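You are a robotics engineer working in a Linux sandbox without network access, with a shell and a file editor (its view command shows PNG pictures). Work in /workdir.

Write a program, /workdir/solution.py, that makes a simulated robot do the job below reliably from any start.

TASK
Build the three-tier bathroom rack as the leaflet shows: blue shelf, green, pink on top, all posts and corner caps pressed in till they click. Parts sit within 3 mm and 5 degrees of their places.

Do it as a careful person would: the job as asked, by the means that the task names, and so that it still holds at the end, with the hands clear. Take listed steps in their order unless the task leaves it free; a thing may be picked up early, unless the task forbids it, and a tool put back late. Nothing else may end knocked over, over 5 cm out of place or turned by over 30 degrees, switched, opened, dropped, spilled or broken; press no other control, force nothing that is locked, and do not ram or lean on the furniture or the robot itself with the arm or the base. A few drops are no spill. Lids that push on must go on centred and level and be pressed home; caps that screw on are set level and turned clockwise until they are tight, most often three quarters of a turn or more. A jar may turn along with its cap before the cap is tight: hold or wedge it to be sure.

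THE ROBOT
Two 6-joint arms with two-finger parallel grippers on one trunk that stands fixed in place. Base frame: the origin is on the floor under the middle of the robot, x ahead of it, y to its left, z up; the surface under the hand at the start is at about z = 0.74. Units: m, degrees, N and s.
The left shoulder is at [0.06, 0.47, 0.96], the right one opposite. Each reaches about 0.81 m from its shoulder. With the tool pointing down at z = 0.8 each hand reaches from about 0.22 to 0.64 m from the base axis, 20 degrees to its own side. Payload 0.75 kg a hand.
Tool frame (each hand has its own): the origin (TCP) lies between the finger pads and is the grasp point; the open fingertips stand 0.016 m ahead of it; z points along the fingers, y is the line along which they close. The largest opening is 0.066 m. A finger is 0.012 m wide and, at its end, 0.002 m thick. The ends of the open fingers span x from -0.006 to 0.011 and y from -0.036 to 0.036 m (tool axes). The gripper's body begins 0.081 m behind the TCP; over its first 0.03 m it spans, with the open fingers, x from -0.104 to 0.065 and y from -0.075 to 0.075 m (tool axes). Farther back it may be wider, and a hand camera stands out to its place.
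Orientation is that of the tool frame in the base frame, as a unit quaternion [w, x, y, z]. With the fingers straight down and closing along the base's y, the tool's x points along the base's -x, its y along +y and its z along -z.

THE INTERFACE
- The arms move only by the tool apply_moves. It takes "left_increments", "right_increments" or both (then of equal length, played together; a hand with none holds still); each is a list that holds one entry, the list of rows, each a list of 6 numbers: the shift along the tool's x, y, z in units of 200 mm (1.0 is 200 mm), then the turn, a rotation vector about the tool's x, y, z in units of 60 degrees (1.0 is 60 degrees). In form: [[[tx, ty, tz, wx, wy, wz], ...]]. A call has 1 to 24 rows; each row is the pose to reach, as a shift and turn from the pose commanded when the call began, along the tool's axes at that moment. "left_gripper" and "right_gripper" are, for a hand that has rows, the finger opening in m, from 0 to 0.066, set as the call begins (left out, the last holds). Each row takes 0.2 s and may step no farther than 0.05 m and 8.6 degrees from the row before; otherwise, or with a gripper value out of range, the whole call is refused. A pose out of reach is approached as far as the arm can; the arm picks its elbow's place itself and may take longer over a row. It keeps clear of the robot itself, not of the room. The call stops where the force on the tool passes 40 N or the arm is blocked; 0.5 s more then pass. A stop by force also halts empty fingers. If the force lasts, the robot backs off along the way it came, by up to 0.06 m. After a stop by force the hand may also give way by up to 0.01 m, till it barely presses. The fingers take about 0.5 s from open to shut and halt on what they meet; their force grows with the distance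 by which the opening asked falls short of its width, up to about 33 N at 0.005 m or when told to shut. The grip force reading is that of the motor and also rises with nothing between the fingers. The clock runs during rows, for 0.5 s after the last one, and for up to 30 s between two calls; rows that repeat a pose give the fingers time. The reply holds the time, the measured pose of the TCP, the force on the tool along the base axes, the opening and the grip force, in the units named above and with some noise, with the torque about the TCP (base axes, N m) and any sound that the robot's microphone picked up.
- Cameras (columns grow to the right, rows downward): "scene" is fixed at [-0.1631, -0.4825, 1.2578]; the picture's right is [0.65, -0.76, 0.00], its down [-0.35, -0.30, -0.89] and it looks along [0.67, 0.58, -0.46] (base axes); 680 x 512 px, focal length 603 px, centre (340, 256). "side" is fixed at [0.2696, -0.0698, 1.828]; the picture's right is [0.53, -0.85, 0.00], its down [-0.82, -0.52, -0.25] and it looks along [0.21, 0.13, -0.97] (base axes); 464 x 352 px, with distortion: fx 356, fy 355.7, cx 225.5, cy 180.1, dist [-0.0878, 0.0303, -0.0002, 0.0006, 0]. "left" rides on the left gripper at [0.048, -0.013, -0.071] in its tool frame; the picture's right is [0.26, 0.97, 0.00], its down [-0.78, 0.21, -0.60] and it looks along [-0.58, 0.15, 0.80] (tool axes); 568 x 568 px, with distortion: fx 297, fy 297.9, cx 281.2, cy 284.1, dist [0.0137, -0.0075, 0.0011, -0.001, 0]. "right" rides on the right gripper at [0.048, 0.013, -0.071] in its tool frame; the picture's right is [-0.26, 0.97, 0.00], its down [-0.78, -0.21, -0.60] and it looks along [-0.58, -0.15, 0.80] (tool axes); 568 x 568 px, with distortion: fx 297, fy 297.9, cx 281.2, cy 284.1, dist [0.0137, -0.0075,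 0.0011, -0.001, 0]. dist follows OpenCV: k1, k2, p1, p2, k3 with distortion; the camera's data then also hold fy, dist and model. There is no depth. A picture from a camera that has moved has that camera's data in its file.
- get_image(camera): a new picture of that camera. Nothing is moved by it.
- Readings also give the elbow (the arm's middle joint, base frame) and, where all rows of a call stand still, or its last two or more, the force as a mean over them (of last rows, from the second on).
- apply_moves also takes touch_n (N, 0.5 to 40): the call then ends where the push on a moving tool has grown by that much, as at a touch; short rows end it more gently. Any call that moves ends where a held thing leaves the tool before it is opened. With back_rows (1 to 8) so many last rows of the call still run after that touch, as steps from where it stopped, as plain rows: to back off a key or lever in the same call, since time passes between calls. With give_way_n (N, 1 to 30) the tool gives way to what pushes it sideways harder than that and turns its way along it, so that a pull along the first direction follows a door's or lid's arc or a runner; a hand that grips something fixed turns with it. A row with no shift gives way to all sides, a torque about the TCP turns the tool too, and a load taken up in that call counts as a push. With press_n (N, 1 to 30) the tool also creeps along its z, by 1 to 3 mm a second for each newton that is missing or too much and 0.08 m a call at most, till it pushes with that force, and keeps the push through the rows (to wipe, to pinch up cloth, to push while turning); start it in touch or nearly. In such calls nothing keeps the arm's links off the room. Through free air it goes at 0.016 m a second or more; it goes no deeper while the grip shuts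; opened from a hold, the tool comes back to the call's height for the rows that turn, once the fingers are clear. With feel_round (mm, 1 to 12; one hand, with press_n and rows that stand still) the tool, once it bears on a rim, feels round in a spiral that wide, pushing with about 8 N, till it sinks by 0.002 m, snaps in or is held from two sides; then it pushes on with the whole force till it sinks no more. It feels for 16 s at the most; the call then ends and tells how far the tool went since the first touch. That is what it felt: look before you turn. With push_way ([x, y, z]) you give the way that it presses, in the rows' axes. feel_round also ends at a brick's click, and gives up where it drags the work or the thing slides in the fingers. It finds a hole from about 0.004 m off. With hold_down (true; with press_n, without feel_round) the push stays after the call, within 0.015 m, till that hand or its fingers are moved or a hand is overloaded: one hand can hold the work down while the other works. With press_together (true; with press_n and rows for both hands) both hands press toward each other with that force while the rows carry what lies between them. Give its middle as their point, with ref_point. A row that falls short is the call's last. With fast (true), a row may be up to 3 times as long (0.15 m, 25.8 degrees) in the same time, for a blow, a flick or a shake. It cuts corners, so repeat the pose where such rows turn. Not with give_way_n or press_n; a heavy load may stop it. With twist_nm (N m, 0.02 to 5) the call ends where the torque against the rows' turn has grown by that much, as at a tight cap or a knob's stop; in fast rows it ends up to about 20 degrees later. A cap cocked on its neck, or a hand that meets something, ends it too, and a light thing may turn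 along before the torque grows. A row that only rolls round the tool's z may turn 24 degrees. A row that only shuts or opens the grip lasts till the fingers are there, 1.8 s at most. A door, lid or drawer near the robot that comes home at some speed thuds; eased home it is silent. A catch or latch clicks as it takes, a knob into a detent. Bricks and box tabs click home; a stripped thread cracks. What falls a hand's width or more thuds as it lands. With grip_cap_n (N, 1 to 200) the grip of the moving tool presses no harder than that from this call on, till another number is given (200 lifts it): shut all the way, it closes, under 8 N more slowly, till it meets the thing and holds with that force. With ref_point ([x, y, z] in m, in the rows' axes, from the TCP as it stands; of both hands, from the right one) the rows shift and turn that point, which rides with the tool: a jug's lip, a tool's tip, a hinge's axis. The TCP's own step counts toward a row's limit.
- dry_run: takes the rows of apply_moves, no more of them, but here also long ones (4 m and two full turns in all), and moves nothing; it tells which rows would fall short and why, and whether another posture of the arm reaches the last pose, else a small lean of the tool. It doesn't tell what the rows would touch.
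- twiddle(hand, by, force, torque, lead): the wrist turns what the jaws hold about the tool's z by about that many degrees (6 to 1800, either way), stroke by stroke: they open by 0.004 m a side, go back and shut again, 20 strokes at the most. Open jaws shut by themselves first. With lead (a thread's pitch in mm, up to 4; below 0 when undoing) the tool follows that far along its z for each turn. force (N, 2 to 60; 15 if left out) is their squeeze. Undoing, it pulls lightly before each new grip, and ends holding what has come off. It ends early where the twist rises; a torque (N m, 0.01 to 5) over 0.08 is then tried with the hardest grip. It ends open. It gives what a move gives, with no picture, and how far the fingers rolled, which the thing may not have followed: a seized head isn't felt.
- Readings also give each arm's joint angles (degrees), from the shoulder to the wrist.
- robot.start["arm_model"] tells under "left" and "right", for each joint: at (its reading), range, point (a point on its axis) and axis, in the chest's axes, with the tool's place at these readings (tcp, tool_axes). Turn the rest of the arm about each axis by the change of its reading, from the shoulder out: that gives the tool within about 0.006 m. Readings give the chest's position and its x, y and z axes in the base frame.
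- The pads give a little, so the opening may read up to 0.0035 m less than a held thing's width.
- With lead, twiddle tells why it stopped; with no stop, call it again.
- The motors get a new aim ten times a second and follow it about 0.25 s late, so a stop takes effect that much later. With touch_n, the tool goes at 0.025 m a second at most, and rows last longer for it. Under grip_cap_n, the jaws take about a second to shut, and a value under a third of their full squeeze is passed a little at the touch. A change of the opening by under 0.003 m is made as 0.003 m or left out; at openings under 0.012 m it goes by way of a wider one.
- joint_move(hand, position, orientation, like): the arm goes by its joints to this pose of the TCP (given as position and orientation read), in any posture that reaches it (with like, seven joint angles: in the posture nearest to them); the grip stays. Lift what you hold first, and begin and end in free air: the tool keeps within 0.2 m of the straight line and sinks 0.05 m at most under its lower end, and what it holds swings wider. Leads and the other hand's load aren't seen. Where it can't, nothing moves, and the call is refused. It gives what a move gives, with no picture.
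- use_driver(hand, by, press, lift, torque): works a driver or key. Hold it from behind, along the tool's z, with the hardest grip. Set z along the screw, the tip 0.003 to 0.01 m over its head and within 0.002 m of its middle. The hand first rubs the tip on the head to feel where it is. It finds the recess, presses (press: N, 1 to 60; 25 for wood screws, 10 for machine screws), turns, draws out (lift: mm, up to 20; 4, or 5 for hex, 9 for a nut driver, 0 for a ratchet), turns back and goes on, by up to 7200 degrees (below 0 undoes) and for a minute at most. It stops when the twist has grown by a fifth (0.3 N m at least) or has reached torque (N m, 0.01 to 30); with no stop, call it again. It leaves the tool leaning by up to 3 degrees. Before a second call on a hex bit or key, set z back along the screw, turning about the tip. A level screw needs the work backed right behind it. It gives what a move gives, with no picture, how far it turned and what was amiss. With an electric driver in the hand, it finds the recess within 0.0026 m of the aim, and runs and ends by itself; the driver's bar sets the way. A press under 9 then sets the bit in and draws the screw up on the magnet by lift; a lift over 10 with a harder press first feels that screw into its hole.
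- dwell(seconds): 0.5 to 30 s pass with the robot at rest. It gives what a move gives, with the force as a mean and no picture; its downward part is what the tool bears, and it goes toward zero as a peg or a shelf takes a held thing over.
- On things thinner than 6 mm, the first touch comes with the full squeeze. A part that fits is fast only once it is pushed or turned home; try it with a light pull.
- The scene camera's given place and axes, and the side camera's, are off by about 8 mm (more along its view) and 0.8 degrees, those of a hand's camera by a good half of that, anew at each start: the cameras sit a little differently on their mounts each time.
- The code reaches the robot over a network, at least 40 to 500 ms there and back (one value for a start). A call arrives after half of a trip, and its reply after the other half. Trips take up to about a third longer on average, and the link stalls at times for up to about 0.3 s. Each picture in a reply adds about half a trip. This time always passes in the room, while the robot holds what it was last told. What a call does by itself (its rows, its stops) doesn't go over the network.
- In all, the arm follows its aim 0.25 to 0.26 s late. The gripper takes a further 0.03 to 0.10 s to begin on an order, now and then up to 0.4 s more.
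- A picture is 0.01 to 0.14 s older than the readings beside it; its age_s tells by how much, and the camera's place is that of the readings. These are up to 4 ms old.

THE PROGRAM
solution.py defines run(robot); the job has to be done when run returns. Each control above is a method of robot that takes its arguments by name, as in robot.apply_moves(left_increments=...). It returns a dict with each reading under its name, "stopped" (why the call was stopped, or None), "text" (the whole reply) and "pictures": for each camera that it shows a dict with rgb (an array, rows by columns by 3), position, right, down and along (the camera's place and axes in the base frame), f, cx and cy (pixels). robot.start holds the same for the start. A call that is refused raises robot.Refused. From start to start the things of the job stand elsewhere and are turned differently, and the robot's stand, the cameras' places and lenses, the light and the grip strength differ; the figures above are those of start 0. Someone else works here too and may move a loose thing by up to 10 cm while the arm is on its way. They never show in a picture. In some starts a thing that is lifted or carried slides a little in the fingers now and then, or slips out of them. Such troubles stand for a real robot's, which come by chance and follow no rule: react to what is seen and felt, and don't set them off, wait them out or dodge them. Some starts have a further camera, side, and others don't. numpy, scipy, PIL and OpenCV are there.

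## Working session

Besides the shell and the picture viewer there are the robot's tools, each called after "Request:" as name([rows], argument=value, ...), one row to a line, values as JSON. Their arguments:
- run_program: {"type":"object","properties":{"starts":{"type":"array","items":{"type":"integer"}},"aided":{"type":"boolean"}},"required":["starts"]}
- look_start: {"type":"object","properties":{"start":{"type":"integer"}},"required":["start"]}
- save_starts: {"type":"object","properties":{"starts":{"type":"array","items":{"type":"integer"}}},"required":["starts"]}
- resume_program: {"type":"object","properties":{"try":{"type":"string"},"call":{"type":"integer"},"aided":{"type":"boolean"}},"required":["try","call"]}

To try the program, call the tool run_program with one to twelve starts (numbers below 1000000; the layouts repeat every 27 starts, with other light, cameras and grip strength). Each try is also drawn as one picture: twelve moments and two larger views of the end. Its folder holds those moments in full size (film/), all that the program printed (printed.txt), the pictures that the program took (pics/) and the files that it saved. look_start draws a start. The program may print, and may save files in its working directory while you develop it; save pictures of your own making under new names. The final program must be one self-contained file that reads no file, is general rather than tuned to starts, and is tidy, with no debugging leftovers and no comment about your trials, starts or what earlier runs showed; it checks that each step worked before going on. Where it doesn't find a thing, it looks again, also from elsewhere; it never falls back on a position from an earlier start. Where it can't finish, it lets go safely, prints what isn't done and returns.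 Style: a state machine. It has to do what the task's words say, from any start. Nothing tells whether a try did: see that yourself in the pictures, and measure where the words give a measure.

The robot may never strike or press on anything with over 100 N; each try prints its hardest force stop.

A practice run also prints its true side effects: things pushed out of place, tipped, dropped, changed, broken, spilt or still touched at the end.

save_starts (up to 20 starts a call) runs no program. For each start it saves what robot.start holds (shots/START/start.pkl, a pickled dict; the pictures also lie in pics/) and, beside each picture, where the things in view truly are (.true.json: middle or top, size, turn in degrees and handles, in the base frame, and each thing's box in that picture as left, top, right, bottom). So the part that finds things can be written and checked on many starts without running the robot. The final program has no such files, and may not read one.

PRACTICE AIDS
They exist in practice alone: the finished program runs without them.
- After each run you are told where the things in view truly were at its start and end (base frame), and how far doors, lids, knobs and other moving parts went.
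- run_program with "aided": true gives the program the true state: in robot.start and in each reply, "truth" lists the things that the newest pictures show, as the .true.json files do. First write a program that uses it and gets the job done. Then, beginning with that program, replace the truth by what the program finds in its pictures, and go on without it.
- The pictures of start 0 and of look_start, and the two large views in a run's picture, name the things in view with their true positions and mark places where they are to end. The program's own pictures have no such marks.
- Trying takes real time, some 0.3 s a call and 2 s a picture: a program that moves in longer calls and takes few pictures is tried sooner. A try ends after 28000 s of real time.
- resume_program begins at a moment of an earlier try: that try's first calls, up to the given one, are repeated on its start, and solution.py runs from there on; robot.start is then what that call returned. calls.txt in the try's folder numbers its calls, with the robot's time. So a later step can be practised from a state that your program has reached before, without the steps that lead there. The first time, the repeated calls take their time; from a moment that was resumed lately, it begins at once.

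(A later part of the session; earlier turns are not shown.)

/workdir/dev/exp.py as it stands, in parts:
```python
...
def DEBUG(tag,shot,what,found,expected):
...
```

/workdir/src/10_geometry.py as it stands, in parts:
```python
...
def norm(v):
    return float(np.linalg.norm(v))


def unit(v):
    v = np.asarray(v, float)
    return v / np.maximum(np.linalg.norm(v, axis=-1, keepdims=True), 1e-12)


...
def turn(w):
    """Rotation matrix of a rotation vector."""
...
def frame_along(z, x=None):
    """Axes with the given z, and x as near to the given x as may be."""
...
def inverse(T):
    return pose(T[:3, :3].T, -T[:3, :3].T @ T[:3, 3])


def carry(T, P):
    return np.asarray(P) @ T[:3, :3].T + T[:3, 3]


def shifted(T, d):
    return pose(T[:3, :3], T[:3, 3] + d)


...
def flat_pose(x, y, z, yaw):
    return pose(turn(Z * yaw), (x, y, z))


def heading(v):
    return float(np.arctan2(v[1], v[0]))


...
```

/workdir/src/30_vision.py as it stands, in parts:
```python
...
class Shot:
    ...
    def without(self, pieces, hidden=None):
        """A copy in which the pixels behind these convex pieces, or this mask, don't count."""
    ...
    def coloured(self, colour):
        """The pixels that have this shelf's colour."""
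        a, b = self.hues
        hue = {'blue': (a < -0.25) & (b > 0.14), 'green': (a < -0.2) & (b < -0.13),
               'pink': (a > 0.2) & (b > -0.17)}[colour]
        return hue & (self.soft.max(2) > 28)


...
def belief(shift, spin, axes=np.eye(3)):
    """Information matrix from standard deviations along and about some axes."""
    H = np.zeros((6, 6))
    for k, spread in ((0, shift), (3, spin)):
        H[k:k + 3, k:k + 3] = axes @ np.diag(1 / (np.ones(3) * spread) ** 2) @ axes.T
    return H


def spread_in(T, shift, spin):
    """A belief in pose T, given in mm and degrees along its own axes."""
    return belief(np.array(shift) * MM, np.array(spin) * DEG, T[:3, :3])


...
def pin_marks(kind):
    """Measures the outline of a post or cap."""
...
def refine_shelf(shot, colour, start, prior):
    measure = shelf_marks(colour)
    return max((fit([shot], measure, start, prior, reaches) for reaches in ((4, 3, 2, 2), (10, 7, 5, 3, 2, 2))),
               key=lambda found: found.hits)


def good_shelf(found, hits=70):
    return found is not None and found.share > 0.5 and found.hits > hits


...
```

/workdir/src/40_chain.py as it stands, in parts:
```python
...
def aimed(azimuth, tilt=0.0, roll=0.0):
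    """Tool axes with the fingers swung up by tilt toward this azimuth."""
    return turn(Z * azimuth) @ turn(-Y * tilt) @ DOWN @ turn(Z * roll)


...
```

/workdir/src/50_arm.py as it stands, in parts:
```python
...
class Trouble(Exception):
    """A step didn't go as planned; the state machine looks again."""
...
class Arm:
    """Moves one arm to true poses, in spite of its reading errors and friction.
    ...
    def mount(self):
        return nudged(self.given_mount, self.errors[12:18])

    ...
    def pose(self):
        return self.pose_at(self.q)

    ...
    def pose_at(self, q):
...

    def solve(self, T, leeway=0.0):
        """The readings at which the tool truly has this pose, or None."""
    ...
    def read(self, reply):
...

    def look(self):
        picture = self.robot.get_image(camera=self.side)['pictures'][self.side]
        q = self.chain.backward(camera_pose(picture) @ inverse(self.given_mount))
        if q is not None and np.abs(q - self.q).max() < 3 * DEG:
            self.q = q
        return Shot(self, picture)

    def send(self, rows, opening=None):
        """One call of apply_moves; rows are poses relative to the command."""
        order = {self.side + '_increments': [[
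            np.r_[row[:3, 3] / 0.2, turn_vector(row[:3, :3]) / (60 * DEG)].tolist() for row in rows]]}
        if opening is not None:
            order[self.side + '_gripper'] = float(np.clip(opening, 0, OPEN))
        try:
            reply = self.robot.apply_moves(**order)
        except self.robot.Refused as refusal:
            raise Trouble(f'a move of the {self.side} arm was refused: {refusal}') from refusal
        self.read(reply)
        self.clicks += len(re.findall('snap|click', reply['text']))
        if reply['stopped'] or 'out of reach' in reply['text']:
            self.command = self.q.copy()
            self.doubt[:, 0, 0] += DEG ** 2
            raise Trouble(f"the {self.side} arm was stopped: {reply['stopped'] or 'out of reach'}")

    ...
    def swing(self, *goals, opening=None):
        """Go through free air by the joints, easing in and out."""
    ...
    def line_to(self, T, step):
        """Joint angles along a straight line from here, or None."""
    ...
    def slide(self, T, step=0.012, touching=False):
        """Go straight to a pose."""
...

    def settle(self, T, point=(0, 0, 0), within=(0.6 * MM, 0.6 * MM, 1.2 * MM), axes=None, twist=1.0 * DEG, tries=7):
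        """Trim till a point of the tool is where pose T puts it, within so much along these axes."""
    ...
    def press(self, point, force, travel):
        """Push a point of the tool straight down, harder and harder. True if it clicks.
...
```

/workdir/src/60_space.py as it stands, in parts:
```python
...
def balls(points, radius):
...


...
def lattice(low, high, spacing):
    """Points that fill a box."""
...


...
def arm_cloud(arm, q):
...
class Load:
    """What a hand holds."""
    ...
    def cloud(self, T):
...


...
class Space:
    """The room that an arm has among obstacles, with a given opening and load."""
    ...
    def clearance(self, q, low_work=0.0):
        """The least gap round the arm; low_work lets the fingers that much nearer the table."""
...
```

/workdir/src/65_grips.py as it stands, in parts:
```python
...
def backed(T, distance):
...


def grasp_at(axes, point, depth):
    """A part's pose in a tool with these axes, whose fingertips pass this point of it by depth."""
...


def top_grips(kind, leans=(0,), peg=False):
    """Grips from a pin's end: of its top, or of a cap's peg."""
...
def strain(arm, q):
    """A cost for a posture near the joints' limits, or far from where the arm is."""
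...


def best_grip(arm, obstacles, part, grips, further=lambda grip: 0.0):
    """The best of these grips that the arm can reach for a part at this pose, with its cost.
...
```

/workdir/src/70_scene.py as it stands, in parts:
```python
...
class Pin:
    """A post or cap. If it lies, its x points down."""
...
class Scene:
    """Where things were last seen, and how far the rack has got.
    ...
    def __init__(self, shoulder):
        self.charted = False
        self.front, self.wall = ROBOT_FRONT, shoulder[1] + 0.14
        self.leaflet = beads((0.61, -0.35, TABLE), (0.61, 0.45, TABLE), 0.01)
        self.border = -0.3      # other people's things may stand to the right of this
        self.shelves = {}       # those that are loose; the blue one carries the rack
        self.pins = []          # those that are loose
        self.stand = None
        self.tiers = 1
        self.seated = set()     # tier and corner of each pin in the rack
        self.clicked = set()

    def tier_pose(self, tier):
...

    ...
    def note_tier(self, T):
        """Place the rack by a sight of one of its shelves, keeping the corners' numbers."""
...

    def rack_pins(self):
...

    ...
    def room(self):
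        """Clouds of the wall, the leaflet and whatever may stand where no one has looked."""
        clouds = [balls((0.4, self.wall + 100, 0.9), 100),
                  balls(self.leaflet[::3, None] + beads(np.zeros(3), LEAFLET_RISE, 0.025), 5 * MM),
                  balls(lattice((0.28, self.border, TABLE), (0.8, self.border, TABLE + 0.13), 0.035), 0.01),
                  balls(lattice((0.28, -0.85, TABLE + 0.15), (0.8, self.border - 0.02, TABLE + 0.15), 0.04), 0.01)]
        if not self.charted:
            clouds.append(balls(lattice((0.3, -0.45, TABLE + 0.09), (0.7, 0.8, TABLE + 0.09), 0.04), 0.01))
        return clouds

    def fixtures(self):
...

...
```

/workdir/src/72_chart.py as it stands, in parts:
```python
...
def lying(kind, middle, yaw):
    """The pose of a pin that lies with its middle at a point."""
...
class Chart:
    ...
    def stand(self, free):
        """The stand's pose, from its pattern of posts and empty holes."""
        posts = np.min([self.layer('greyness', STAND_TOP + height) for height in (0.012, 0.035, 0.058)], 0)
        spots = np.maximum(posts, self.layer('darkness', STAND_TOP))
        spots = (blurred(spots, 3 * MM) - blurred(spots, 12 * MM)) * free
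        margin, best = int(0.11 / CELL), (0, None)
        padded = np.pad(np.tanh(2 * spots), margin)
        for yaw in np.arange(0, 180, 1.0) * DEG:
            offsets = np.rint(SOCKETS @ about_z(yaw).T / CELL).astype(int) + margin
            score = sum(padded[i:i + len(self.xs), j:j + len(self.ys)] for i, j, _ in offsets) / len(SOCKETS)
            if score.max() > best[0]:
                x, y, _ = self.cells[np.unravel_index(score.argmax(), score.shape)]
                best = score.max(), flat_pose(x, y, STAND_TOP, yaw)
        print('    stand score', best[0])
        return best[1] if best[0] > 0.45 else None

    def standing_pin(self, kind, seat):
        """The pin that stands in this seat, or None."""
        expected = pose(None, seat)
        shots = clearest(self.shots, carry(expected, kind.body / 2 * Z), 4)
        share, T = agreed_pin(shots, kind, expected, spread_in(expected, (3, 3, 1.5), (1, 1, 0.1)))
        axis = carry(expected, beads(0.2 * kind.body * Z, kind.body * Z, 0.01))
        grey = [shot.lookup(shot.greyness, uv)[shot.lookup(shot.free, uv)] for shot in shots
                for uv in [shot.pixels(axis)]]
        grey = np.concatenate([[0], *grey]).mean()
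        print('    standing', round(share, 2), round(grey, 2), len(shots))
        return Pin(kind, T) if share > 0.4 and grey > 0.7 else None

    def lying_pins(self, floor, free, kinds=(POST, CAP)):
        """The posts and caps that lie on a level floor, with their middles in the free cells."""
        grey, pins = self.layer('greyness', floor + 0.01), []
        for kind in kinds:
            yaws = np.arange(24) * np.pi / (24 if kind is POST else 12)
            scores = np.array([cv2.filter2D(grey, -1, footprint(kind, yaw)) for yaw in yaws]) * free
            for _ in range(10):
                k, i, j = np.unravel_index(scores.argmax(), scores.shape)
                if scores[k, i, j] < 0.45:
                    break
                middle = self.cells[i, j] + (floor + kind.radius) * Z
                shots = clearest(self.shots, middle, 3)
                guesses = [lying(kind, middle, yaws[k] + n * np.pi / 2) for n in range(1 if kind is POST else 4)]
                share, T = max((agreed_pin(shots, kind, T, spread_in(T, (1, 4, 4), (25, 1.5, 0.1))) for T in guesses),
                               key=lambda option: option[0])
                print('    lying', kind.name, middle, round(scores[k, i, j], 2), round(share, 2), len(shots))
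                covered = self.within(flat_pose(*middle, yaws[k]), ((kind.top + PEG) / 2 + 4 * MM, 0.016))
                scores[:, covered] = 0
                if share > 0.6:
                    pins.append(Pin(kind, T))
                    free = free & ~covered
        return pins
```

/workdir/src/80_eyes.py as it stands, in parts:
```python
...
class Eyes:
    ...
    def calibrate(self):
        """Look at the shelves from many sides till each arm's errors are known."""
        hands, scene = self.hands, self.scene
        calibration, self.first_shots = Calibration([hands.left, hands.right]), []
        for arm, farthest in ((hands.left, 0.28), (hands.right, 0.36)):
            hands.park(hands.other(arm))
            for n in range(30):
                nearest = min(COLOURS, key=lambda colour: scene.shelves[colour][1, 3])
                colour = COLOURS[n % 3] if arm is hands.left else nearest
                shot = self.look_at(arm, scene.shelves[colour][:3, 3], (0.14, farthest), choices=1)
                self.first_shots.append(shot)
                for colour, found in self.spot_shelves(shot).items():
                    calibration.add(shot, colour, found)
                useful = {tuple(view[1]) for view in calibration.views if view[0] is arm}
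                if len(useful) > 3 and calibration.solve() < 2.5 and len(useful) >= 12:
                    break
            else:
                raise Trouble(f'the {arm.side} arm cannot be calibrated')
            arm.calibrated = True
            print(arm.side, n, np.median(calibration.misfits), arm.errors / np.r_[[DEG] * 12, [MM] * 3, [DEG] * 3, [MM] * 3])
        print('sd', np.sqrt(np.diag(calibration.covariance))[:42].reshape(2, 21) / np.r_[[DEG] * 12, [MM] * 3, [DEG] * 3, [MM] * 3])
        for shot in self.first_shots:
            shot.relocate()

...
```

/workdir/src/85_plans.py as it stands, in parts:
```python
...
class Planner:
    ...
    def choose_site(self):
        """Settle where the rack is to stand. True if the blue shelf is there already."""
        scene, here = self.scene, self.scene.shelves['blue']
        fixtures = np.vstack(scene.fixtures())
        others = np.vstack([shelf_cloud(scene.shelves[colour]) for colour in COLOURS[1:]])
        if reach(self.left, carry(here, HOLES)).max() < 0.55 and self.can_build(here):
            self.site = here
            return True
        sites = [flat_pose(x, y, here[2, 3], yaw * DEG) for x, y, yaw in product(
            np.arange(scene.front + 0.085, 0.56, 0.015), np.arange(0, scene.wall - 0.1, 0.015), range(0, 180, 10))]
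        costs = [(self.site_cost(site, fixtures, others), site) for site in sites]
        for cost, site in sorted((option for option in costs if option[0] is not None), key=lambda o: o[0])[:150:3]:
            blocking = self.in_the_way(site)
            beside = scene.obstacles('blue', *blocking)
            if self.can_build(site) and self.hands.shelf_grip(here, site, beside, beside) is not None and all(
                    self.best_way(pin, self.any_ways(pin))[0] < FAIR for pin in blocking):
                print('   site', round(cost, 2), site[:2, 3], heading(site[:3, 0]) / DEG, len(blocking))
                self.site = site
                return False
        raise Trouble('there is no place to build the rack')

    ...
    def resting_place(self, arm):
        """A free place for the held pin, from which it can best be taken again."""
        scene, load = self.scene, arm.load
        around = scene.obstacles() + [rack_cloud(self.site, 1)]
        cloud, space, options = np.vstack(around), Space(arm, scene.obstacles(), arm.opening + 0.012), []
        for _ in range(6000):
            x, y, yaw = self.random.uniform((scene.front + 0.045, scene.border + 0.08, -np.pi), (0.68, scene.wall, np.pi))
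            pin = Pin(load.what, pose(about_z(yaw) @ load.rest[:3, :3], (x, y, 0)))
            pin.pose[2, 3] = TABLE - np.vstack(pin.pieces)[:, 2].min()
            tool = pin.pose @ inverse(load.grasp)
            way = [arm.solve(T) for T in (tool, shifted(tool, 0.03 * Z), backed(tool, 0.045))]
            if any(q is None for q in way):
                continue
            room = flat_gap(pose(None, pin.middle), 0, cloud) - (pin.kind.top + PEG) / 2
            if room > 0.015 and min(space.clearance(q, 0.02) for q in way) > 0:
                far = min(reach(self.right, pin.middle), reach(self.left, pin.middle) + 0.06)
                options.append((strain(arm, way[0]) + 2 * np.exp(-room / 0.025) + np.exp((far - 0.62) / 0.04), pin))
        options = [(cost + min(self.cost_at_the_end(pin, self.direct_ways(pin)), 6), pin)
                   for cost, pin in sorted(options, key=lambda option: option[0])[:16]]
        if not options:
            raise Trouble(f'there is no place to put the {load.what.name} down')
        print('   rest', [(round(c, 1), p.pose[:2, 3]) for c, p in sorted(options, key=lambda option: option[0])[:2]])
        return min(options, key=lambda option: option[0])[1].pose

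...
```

```bash
cd /workdir && cp -r src v/src_before_ctx && python - <<'EOF'
import re
def sub(f, a, b, n=1):
    s=open('src/'+f).read(); assert s.count(a)>=1, (f,a); 
    if n==1: assert s.count(a)==1,(f,a,s.count(a))
    open('src/'+f,'w').write(s.replace(a,b))

# scene
sub('70_scene.py', """        self.charted = False
""", """        self.charted = False
        self.stale = True       # whether things may stand elsewhere than noted
""")
sub('70_scene.py', """        if not self.charted:
            clouds.append(balls(lattice((0.3, -0.45, TABLE + 0.09), (0.7, 0.8, TABLE + 0.09), 0.04), 0.01))
""", """        if self.stale:
            clouds.append(balls((0.5, 0, TABLE + 0.1 - 100), 100))
""")
sub('72_chart.py', "print('    stand score'", "LOG_('    stand score'")
sub('72_chart.py', "print('    standing'", "LOG_('    standing'")
sub('72_chart.py', "print('    lying'", "LOG_('    lying'")
sub('72_chart.py', "share > 0.4 and grey", "share > 0.3 and grey")
sub('72_chart.py', "if share > 0.6:", "if share > 0.64:")
sub('85_plans.py', "print('   site'", "LOG_('   site'")
sub('85_plans.py', "print('   rest'", "LOG_('   rest'")
sub('80_eyes.py', "print(arm.side, n,", "LOG_(arm.side, n,")
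s=open('src/80_eyes.py').read(); s=re.sub(r"        print\('sd'.*\n","",s); open('src/80_eyes.py','w').write(s)
sub('50_arm.py', """        picture = self.robot.get_image(camera=self.side)['pictures'][self.side]
        q =""", """        reply = self.robot.get_image(camera=self.side)
        picture = reply['pictures'][self.side]
        self.listen(reply)
        q =""")
sub('50_arm.py', """        self.clicks += len(re.findall('snap|click', reply['text']))
        if reply""", """        self.listen(reply)
        if reply""")
sub('50_arm.py', """    def look(self):
""", """    def listen(self, reply):
        self.clicks += len(re.findall('snap|click', reply['text']))

    def look(self):
""")
EOF
cat > src/75_hands.py <<'EOF'
# ------------------------------------------------------- what the hands do

SEARCH_PATTERN = np.array([0 * X, 0 * X, X, -X, Y, -Y]) * 1.5 * MM
HANDOVER_GRIPS = {'post': READY_GRIPS, 'head': top_grips(CAP), 'peg': top_grips(CAP, peg=True)}
TIP = np.array([PAD, 0, FINGERTIP])
EMPTY = 0.8 * MM        # shut fingers read less than this


def sight_pin(shots, kind, expected, prior, reaches=(12, 8, 5, 3, 2, 2)):
    return fit(shots, pin_marks(kind), expected, prior, reaches)


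class Hands:
    """The two arms' skills. Each checks its own result and raises Trouble if it is amiss."""

    def __init__(self, robot):
        self.left, self.right = Arm(robot, 'left'), Arm(robot, 'right')
        self.scene = Scene(self.left.chain.shoulder)

    @property
    def holder(self):
        return next((arm for arm in (self.left, self.right) if arm.load is not None), None)

    def other(self, arm):
        return self.right if arm is self.left else self.left

    def other_cloud(self, arm):
        other = self.other(arm)
        held = [] if other.load is None else [other.load.cloud(other.pose @ other.load.grasp)]
        return np.vstack([arm_cloud(other, other.q)] + held)

    # Travel

    def travel(self, arm, q, opening=None):
        """Go to a posture round all that is known. False if there is no way."""
        widest = max(arm.opening, opening or 0)
        if Space(arm, [self.other_cloud(arm)], widest, arm.load).clearance(q, low_work=1) < 0.018:
            return False
        route = Space(arm, self.scene.obstacles() + [self.other_cloud(arm)], widest, arm.load).route(q)
        if route is not None:
            arm.swing(*route, opening=opening)
        return route is not None

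    def park(self, arm):
        rest = arm.chain.shoulder + (0.27, -0.06 * np.sign(arm.chain.shoulder[1]), 0.15)
        axes = aimed(arm.azimuth(rest), 0, np.clip(arm.q[5], -90 * DEG, 90 * DEG))
        if not self.travel(arm, arm.solve(pose(axes, rest))):
            raise Trouble(f'the {arm.side} arm finds no way to its rest')

    def go(self, arm, T, opening=None):
        """Go to a tool pose, sending the other arm away if it is in the way."""
        q = None if T is None else arm.solve(T)
        if q is None:
            raise Trouble(f"a place is out of the {arm.side} arm's reach")
        if not self.travel(arm, q, opening):
            self.park(self.other(arm))
            if not self.travel(arm, q, opening):
                raise Trouble(f'the {arm.side} arm finds no way')

    @staticmethod
    def draw_back(arm, way):
        """Shift the tool by as much of this way as the arm can."""
        for share in (1, 0.7, 0.4):
            if arm.line_to(shifted(arm.pose, share * way), 0.01) is not None:
                return arm.slide(shifted(arm.pose, share * way), 0.008)

    def get_clear(self, arm):
        """Feel whether the load is still there, and take the hand out of close quarters."""
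        load = arm.load
        if load is not None and arm.grip(0) < EMPTY:
            arm.load = None
            if load.what in COLOURS:
                T = arm.pose @ load.grasp
                self.scene.shelves[load.what] = flat_pose(*T[:2, 3], load.rest[2, 3], heading(T[:3, 0]))
        space = Space(arm, self.scene.obstacles() + [self.other_cloud(arm)], None, arm.load)
        if space.clearance(arm.q) < 0.012:
            if arm.load is None:
                self.let_go(arm)
            else:
                self.draw_back(arm, 0.03 * Z)

    # Gripping

    def close_on(self, arm, tool, grip, what):
        """Come in along the fingers, shut them, and feel whether the part is between them."""
        arm.slide(backed(tool, 4 * MM))
        arm.settle(backed(tool, 2 * MM), TIP, (0.8 * MM, 1.2 * MM, 1.8 * MM), twist=1.5 * DEG)
        if norm(gap(tool, arm.pose)[:3]) > 6 * MM:
            raise Trouble(f'something is in the way of the {arm.side} hand')
        arm.slide(tool, touching=True)
        width = arm.grip(0)
        LOG_('  shut on', what, round(width / MM, 1), 'of', grip.width / MM, gap(tool, arm.pose)[:3] / MM)
        if not max(grip.width - 5 * MM, EMPTY) < width < grip.width + 3 * MM:
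            arm.grip(grip.opening)
            self.draw_back(arm, -STANDOFF * tool[:3, 2])
            raise Trouble(f'the {arm.side} hand shut to {width / MM:.1f} mm on a {what}')

    def let_go(self, arm, play=12 * MM):
        """Open a little and draw back along the fingers."""
        arm.load = None
        arm.grip(arm.opening + play)
        self.draw_back(arm, -0.045 * arm.pose[:3, 2])

    def gauge_pin(self, arm, shot):
        """Measure how the pin sits in the fingers."""
        kind, grasp = arm.load.what, arm.load.grasp
        prior = belief((2 * MM, 0.5 * MM, 2 * MM), (0.6 * DEG, 4 * DEG, 0.6 * DEG), shot.tool[:3, :3])
        found = sight_pin([shot], kind, shot.tool @ grasp, prior, (10, 7, 5, 3, 2, 2))
        DEBUG('gauge', shot, kind, found, shot.tool @ grasp)
        if found.share < 0.4:
            raise Trouble(f'the {kind.name} is not seen in the {arm.side} hand')
        arm.load.grasp = inverse(shot.tool) @ found.pose

    def look_closely(self, arm, pin):
        """Place a loose pin exactly, from the hand that hovers over it."""
        shot, guesses = arm.look(), [pin.pose]
        if pin.kind is CAP:
            guesses.append(lying(CAP, pin.middle, heading(-pin.pose[:3, 2])))
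        spread = ((8, 8, 2), (1.5, 1.5, 0.1)) if pin.upright else ((2, 8, 8), (15, 1.5, 0.1))
        found = max((sight_pin([shot], pin.kind, T, spread_in(T, *spread)) for T in guesses), key=lambda f: f.hits)
        DEBUG('pick', shot, pin.kind, found, pin.pose)
        if found.share < 0.45:
            raise Trouble(f'a {pin.kind.name} is not where it was')
        pin.pose = found.pose

    def pick_pin(self, arm, pin, grips):
        """Take a loose post or cap, after a close look at it."""
        for attempt in range(5):
            _, grip = best_grip(arm, self.scene.obstacles(pin), pin.pose, grips)
            if grip is None:
                raise Trouble(f'the {arm.side} hand has no grip on a {pin.kind.name}')
            hover = backed(pin.pose @ inverse(grip.grasp), STANDOFF)
            way = gap(hover, arm.pose)
            if attempt and norm(way[:3]) < 0.01 and norm(way[3:]) < 10 * DEG:
                break
            self.go(arm, hover, grip.opening)
            self.look_closely(arm, pin)
        else:
            raise Trouble(f'the {pin.kind.name} keeps shifting')
        if abs(arm.opening - grip.opening) > 3 * MM:
            arm.grip(grip.opening)
        self.close_on(arm, pin.pose @ inverse(grip.grasp), grip, pin.kind.name)
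        self.scene.pins.remove(pin)
        rough = grip.slew is not None
        T = pin.pose @ pose(turn(X * grip.slew)) if rough else pin.pose
        arm.load = Load(pin.kind, inverse(arm.pose) @ T, None if pin.upright else T, rough)
        self.draw_back(arm, 0.03 * Z)
        if not rough:
            self.gauge_pin(arm, arm.look())

    def set_pin_down(self, arm, place):
        pin, tool = Pin(arm.load.what, place), place @ inverse(arm.load.grasp)
        self.go(arm, shifted(tool, 0.03 * Z))
        arm.slide(shifted(tool, 4 * MM * Z), 0.008)
        arm.settle(shifted(tool, 3 * MM * Z), TIP, (3 * MM, 3 * MM, MM), np.eye(3), 3 * DEG)
        arm.slide(tool, touching=True)
        self.scene.pins.append(pin)
        self.let_go(arm)
        return pin

    def wipe(self, cap, arm, first, last):
        """Push a cap along the table with the held post."""
        tip = carry(arm.load.grasp, -PEG * Z)
        self.go(arm, shifted(first, 0.04 * Z))
        arm.slide(shifted(first, 3 * MM * Z), 0.008)
        arm.settle(first, tip, (3 * MM, 3 * MM, MM), np.eye(3), 3 * DEG)
        arm.slide(last, 0.004, touching=True)
        cap.pose = shifted(cap.pose, gap(last, first)[:3])
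        self.draw_back(arm, 0.04 * Z)
        self.gauge_pin(arm, arm.look())

    # From hand to hand

    def plan_handover(self, giver, grips):
        """A posture of the giver from which the other hand can take the pin, and that grip."""
        taker, side = self.other(giver), np.sign(giver.chain.shoulder[1])
        random, options = np.random.default_rng(0), []
        for _ in range(2500):
            place = random.uniform((0.32, -0.2, 0.93), (0.52, 0.2, 1.15))
            azimuth, tilt, roll = random.uniform((10, 20, -180), (110, 100, 180)) * DEG
            tool, grip = pose(aimed(side * azimuth, tilt, roll), place), grips[random.integers(len(grips))]
            q_take = taker.solve(tool)
            q_give = None if q_take is None else giver.solve(tool @ grip.grasp @ inverse(giver.load.grasp))
            if q_give is not None:
                sight = unit(tool[:3, :3] @ (0.07 * Z - taker.mount[:3, 3]))
                cost = strain(taker, q_take) + strain(giver, q_give) + 2 * sight[2] + 3 * place[2]
                options.append((cost, q_give, tool, grip))
        obstacles, best = self.scene.obstacles(), (np.inf, None, None)
        for cost, q_give, tool, grip in sorted(options, key=lambda option: option[0]):
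            if cost >= best[0]:
                break
            way = [taker.solve(backed(tool, back)) for back in (0, STANDOFF)]
            away = giver.solve(backed(giver.pose_at(q_give), 0.045))
            if way[1] is None or away is None or np.abs([way[1] - way[0], away - q_give]).max() > 30 * DEG:
                continue
            room = min([Space(taker, obstacles, grip.opening).clearance(q) for q in way]
                       + [Space(giver, obstacles, None, giver.load).clearance(q) for q in (q_give, away)])
            between = Space(taker, [arm_cloud(giver, q_give)], grip.opening).clearance(way[0])
            if room > 0.022 and between > 1 * MM:
                best = min(best, (cost + 2 * np.exp(-between / (3 * MM)), q_give, grip), key=lambda b: b[0])
        if best[1] is None:
            raise Trouble('no way to pass the part from hand to hand')
        return best[1:]

    def hand_over(self, giver):
        """The other hand takes the pin by its free end."""
        taker, load = self.other(giver), giver.load
        if load.what is POST:
            if load.held_at > POST.body / 2:
                load.grasp = load.grasp @ POST_ENDS_SWAPPED
            grips = HANDOVER_GRIPS['post']
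        else:
            grips = HANDOVER_GRIPS['peg' if load.held_at > 0 else 'head']
        q, grip = self.plan_handover(giver, grips)
        LOG_('  handover', q / DEG, giver.pose_at(q)[:3, 3], taker.solve(giver.pose_at(q) @ load.grasp @ inverse(grip.grasp)) / DEG)
        self.go(giver, giver.pose_at(q))
        pin = giver.pose @ load.grasp
        self.go(taker, backed(pin @ inverse(grip.grasp), STANDOFF), grip.opening)
        giver.grip(0)
        pin, shot = giver.pose @ load.grasp, taker.look()
        found = sight_pin([shot], load.what, pin, spread_in(pin, 3, (2, 2, 0.1)))
        DEBUG('take', shot, load.what, found, pin)
        if found.share < 0.35:
            raise Trouble(f'the {taker.side} hand does not see the {load.what.name} that it is to take')
        self.close_on(taker, found.pose @ inverse(grip.grasp), grip, load.what.name)
        taker.load = Load(load.what, inverse(taker.pose) @ found.pose)
        self.let_go(giver)

    # Building

    def sight_tier(self, shot, tier):
        """The pose of the rack's top shelf."""
        expected, load = self.scene.tier_pose(tier), shot.arm.load
        pins, hidden = self.scene.rack_pins(), None
        if load is not None and load.what in COLOURS:
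            hidden = cv2.dilate(shot.coloured(load.what).astype(np.uint8), np.ones((25, 25), np.uint8))
        elif load is not None:
            pins.append(Pin(load.what, shot.tool @ load.grasp))
        view = shot.without([piece for pin in pins if pin.pose[2, 3] > expected[2, 3] - 0.01
                             for piece in pin.pieces], hidden)
        found = refine_shelf(view, COLOURS[tier], expected, spread_in(expected, (10, 10, 3), (1, 1, 3)))
        DEBUG('tier', view, COLOURS[tier], found, expected)
        if not good_shelf(found):
            raise Trouble('the rack is not where it was')
        self.scene.note_tier(found.pose)
        return found.pose

    def pose_over(self, shelf, hole, grasp, obstacles):
        """The tool pose that brings a held pin to a shelf's hole, with the camera over the shelf; or None."""
        arm, options = self.left, []
        space = Space(arm, obstacles, 0.032)
        for spin in np.arange(24) * np.pi / 12:
            tool = shelf @ pose(turn(Z * spin), hole) @ inverse(grasp)
            way = [arm.solve(shifted(tool, lift * Z)) for lift in (-0.005, 0.045)]
            if way[0] is not None and way[1] is not None:
                facing = unit(shelf[:3, :3] @ -hole) @ tool[:3, 0]
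                options.append((strain(arm, way[0]) + strain(arm, way[1]) - min(facing, 0.6), tool, way))
        return next((tool for _, tool, way in sorted(options, key=lambda option: option[0])
                     if space.clearance(way[1]) > 0.012), None)

    def hover_over(self, tier, corner, grasp, opening=None):
        tool = self.pose_over(self.scene.tier_pose(tier), HOLES[corner], grasp, self.scene.obstacles())
        if tool is None:
            raise Trouble('a corner of the rack is out of reach')
        self.go(self.left, shifted(tool, 0.04 * Z), opening)
        return tool

    def seat_pin(self, tier, corner):
        """Put the left hand's pin into a corner, press it and let go."""
        arm, scene = self.left, self.scene
        self.hover_over(tier, corner, arm.load.grasp)
        clicks = arm.clicks
        for offset in SEARCH_PATTERN:
            shot = arm.look()
            self.gauge_pin(arm, shot)
            shelf, grasp = self.sight_tier(shot, tier), arm.load.grasp
            seat = pose(frame_along(shelf[:3, 2], (shot.tool @ grasp)[:3, 0]), carry(shelf, HOLES[corner]) + offset)
            tool, tip = seat @ inverse(grasp), carry(grasp, -PEG * Z)
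            if self.feel_in(tool, tip, PEG):
                break
            arm.slide(shifted(tool, 0.04 * Z))
        else:
            raise Trouble(f'the {arm.load.what.name} does not find its hole')
        arm.load = None
        scene.seated.add((tier, corner))
        if arm.clicks > clicks or arm.press(tip, 20, 5 * MM):
            scene.clicked.add((tier, corner))
        self.let_go(arm)

    def feel_in(self, tool, point, depth, twist=1.0 * DEG):
        """Lower the left hand's load over the last bit of a plug fit. False if it sits on the rim."""
        arm = self.left
        above = shifted(tool, (depth + 4 * MM) * Z)
        arm.slide(above)
        arm.settle(above, point, axes=np.eye(3), twist=twist)
        LOG_('  above', (carry(arm.pose, point) - carry(tool, point)) / MM, gap(arm.pose, tool)[3:] / DEG, arm.force)
        for lift, leeway in ((depth - 8 * MM, 5 * MM), (0, 6 * MM)):
            arm.slide(shifted(tool, lift * Z), 0.004, touching=True)
            LOG_('  feel_in', lift, (carry(arm.pose, point) - carry(tool, point)) / MM, arm.force)
            if (carry(arm.pose, point) - carry(tool, point))[2] > lift + leeway:
                return False
        return True

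    def press_home(self, tier, corner):
        """Press on a seated pin with the shut fingers, till it clicks or is felt to be home."""
        arm, scene, top = self.left, self.scene, TIER_PINS[tier].top * Z
        tool = self.hover_over(tier, corner, grasp_at(DOWN, top, 0), 0.0)
        shelf = self.sight_tier(arm.look(), tier)
        tool = shifted(tool, carry(shelf, HOLES[corner] + top) - carry(tool, TIP))
        arm.slide(shifted(tool, 8 * MM * Z))
        arm.settle(shifted(tool, 8 * MM * Z), TIP)
        arm.slide(tool, 0.004, touching=True)
        clicked = arm.press(TIP, 29, 8 * MM)
        proud = gap(arm.pose, tool)[2]
        LOG_('  pressed home', clicked, proud / MM)
        arm.slide(shifted(tool, 0.03 * Z))
        if not clicked and abs(proud) > 2 * MM:
            raise Trouble(f'a {TIER_PINS[tier].name} does not go home')
        scene.clicked.add((tier, corner))

    # Shelves

    def gauge_shelf(self, arm, shot):
        """Measure how the shelf sits in the fingers."""
        colour, expected = arm.load.what, shot.tool @ arm.load.grasp
        found = refine_shelf(shot, colour, expected, belief(4 * MM, 3 * DEG))
        DEBUG('held', shot, colour, found, expected)
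        if not good_shelf(found, 25):
            raise Trouble(f'the {colour} shelf is not seen in the hand')
        arm.load.grasp = inverse(shot.tool) @ found.pose

    def shelf_goal(self, grasp, place, space, lifts=(-0.005, 0.05)):
        """Cost and tool pose for holding a shelf at a place, either way round, and this far above it."""
        arm, options = self.left, []
        for half_turn in (0, np.pi):
            tool = place @ pose(turn(Z * half_turn)) @ inverse(grasp)
            way = [arm.solve(shifted(tool, lift * Z)) for lift in lifts]
            if all(q is not None and space.clearance(q, 0.02) > 0 for q in way):
                options.append((max(strain(arm, q) for q in way), tool))
        return min(options, key=lambda option: option[0], default=(None, None))

    def shelf_grip(self, shelf, place, here, there):
        """A grip by which a shelf can be taken among the obstacles here and set down among those there."""
        space = Space(self.left, there, 0.024)
        return best_grip(self.left, here, shelf, WALL_GRIPS, lambda grip: self.shelf_goal(grip.grasp, place, space)[0])[1]

    def holding_at(self, place):
        """The tool pose that brings the held shelf to a place."""
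        space = Space(self.left, self.scene.fixtures())
        _, tool = self.shelf_goal(self.left.load.grasp, place, space, (0, 0.03))
        if tool is None:
            raise Trouble("the shelf's place is out of reach")
        return tool

    def pick_shelf(self, colour, place):
        """Take a shelf by a wall, so that it can be set down at this place."""
        arm, scene = self.left, self.scene
        for attempt in range(5):
            shelf, others = scene.shelves[colour], scene.obstacles(colour)
            grip = self.shelf_grip(shelf, place, others, others)
            if grip is None:
                raise Trouble(f'no grip on the {colour} shelf')
            hover = backed(shelf @ inverse(grip.grasp), STANDOFF)
            way = gap(hover, arm.pose)
            if attempt and norm(way[:3]) < 0.01 and norm(way[3:]) < 5 * DEG:
                break
            self.go(arm, hover, grip.opening)
            shot = arm.look()
            found = refine_shelf(shot, colour, shelf, spread_in(shelf, (10, 10, 3), (1, 1, 3)))
            DEBUG('shelf', shot, colour, found, shelf)
            if not good_shelf(found):
                raise Trouble(f'the {colour} shelf is not where it was')
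            scene.shelves[colour] = found.pose
        else:
            raise Trouble(f'the {colour} shelf keeps shifting')
        self.close_on(arm, shelf @ inverse(grip.grasp), grip, 'shelf')
        arm.load = Load(colour, inverse(arm.pose) @ shelf, scene.shelves.pop(colour))
        self.draw_back(arm, 0.03 * Z)
        self.gauge_shelf(arm, arm.look())

    def set_shelf_down(self, place):
        arm, colour = self.left, self.left.load.what
        self.go(arm, shifted(self.holding_at(place), 0.03 * Z))
        self.gauge_shelf(arm, arm.look())
        tool = self.holding_at(place)
        arm.slide(shifted(tool, -3 * MM * Z), 0.008, touching=True)
        self.scene.shelves[colour] = tool @ arm.load.grasp
        self.let_go(arm, 18 * MM)

    def seat_shelf(self):
        """Lower the held shelf on to the four posts and let go."""
        arm, scene = self.left, self.scene
        tier = scene.tiers
        for offset in SEARCH_PATTERN:
            tool = self.holding_at(scene.tier_pose(tier))
            aside = (carry(tool, arm.load.grasp[:3, 3]) - tool[:3, 3]) * [1, 1, 0]
            self.go(arm, shifted(tool, aside + 0.045 * Z))
            self.sight_tier(arm.look(), tier - 1)
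            place = shifted(scene.tier_pose(tier), offset)
            self.go(arm, shifted(self.holding_at(place), 0.03 * Z))
            self.gauge_shelf(arm, arm.look())
            if self.feel_in(self.holding_at(place), arm.load.grasp[:3, 3], PEG, 0.35 * DEG):
                self.gauge_shelf(arm, arm.look())
                heights = carry(arm.pose @ arm.load.grasp, HOLES)[:, 2] - place[2, 3]
                LOG_('  corner heights', heights / MM)
                if heights.max() < 7 * MM:
                    scene.tiers += 1
                    return self.let_go(arm, 18 * MM)
            self.draw_back(arm, 0.03 * Z)
            self.gauge_shelf(arm, arm.look())
        raise Trouble('the shelf does not find the posts')


EOF
```

```text
(no output)
```

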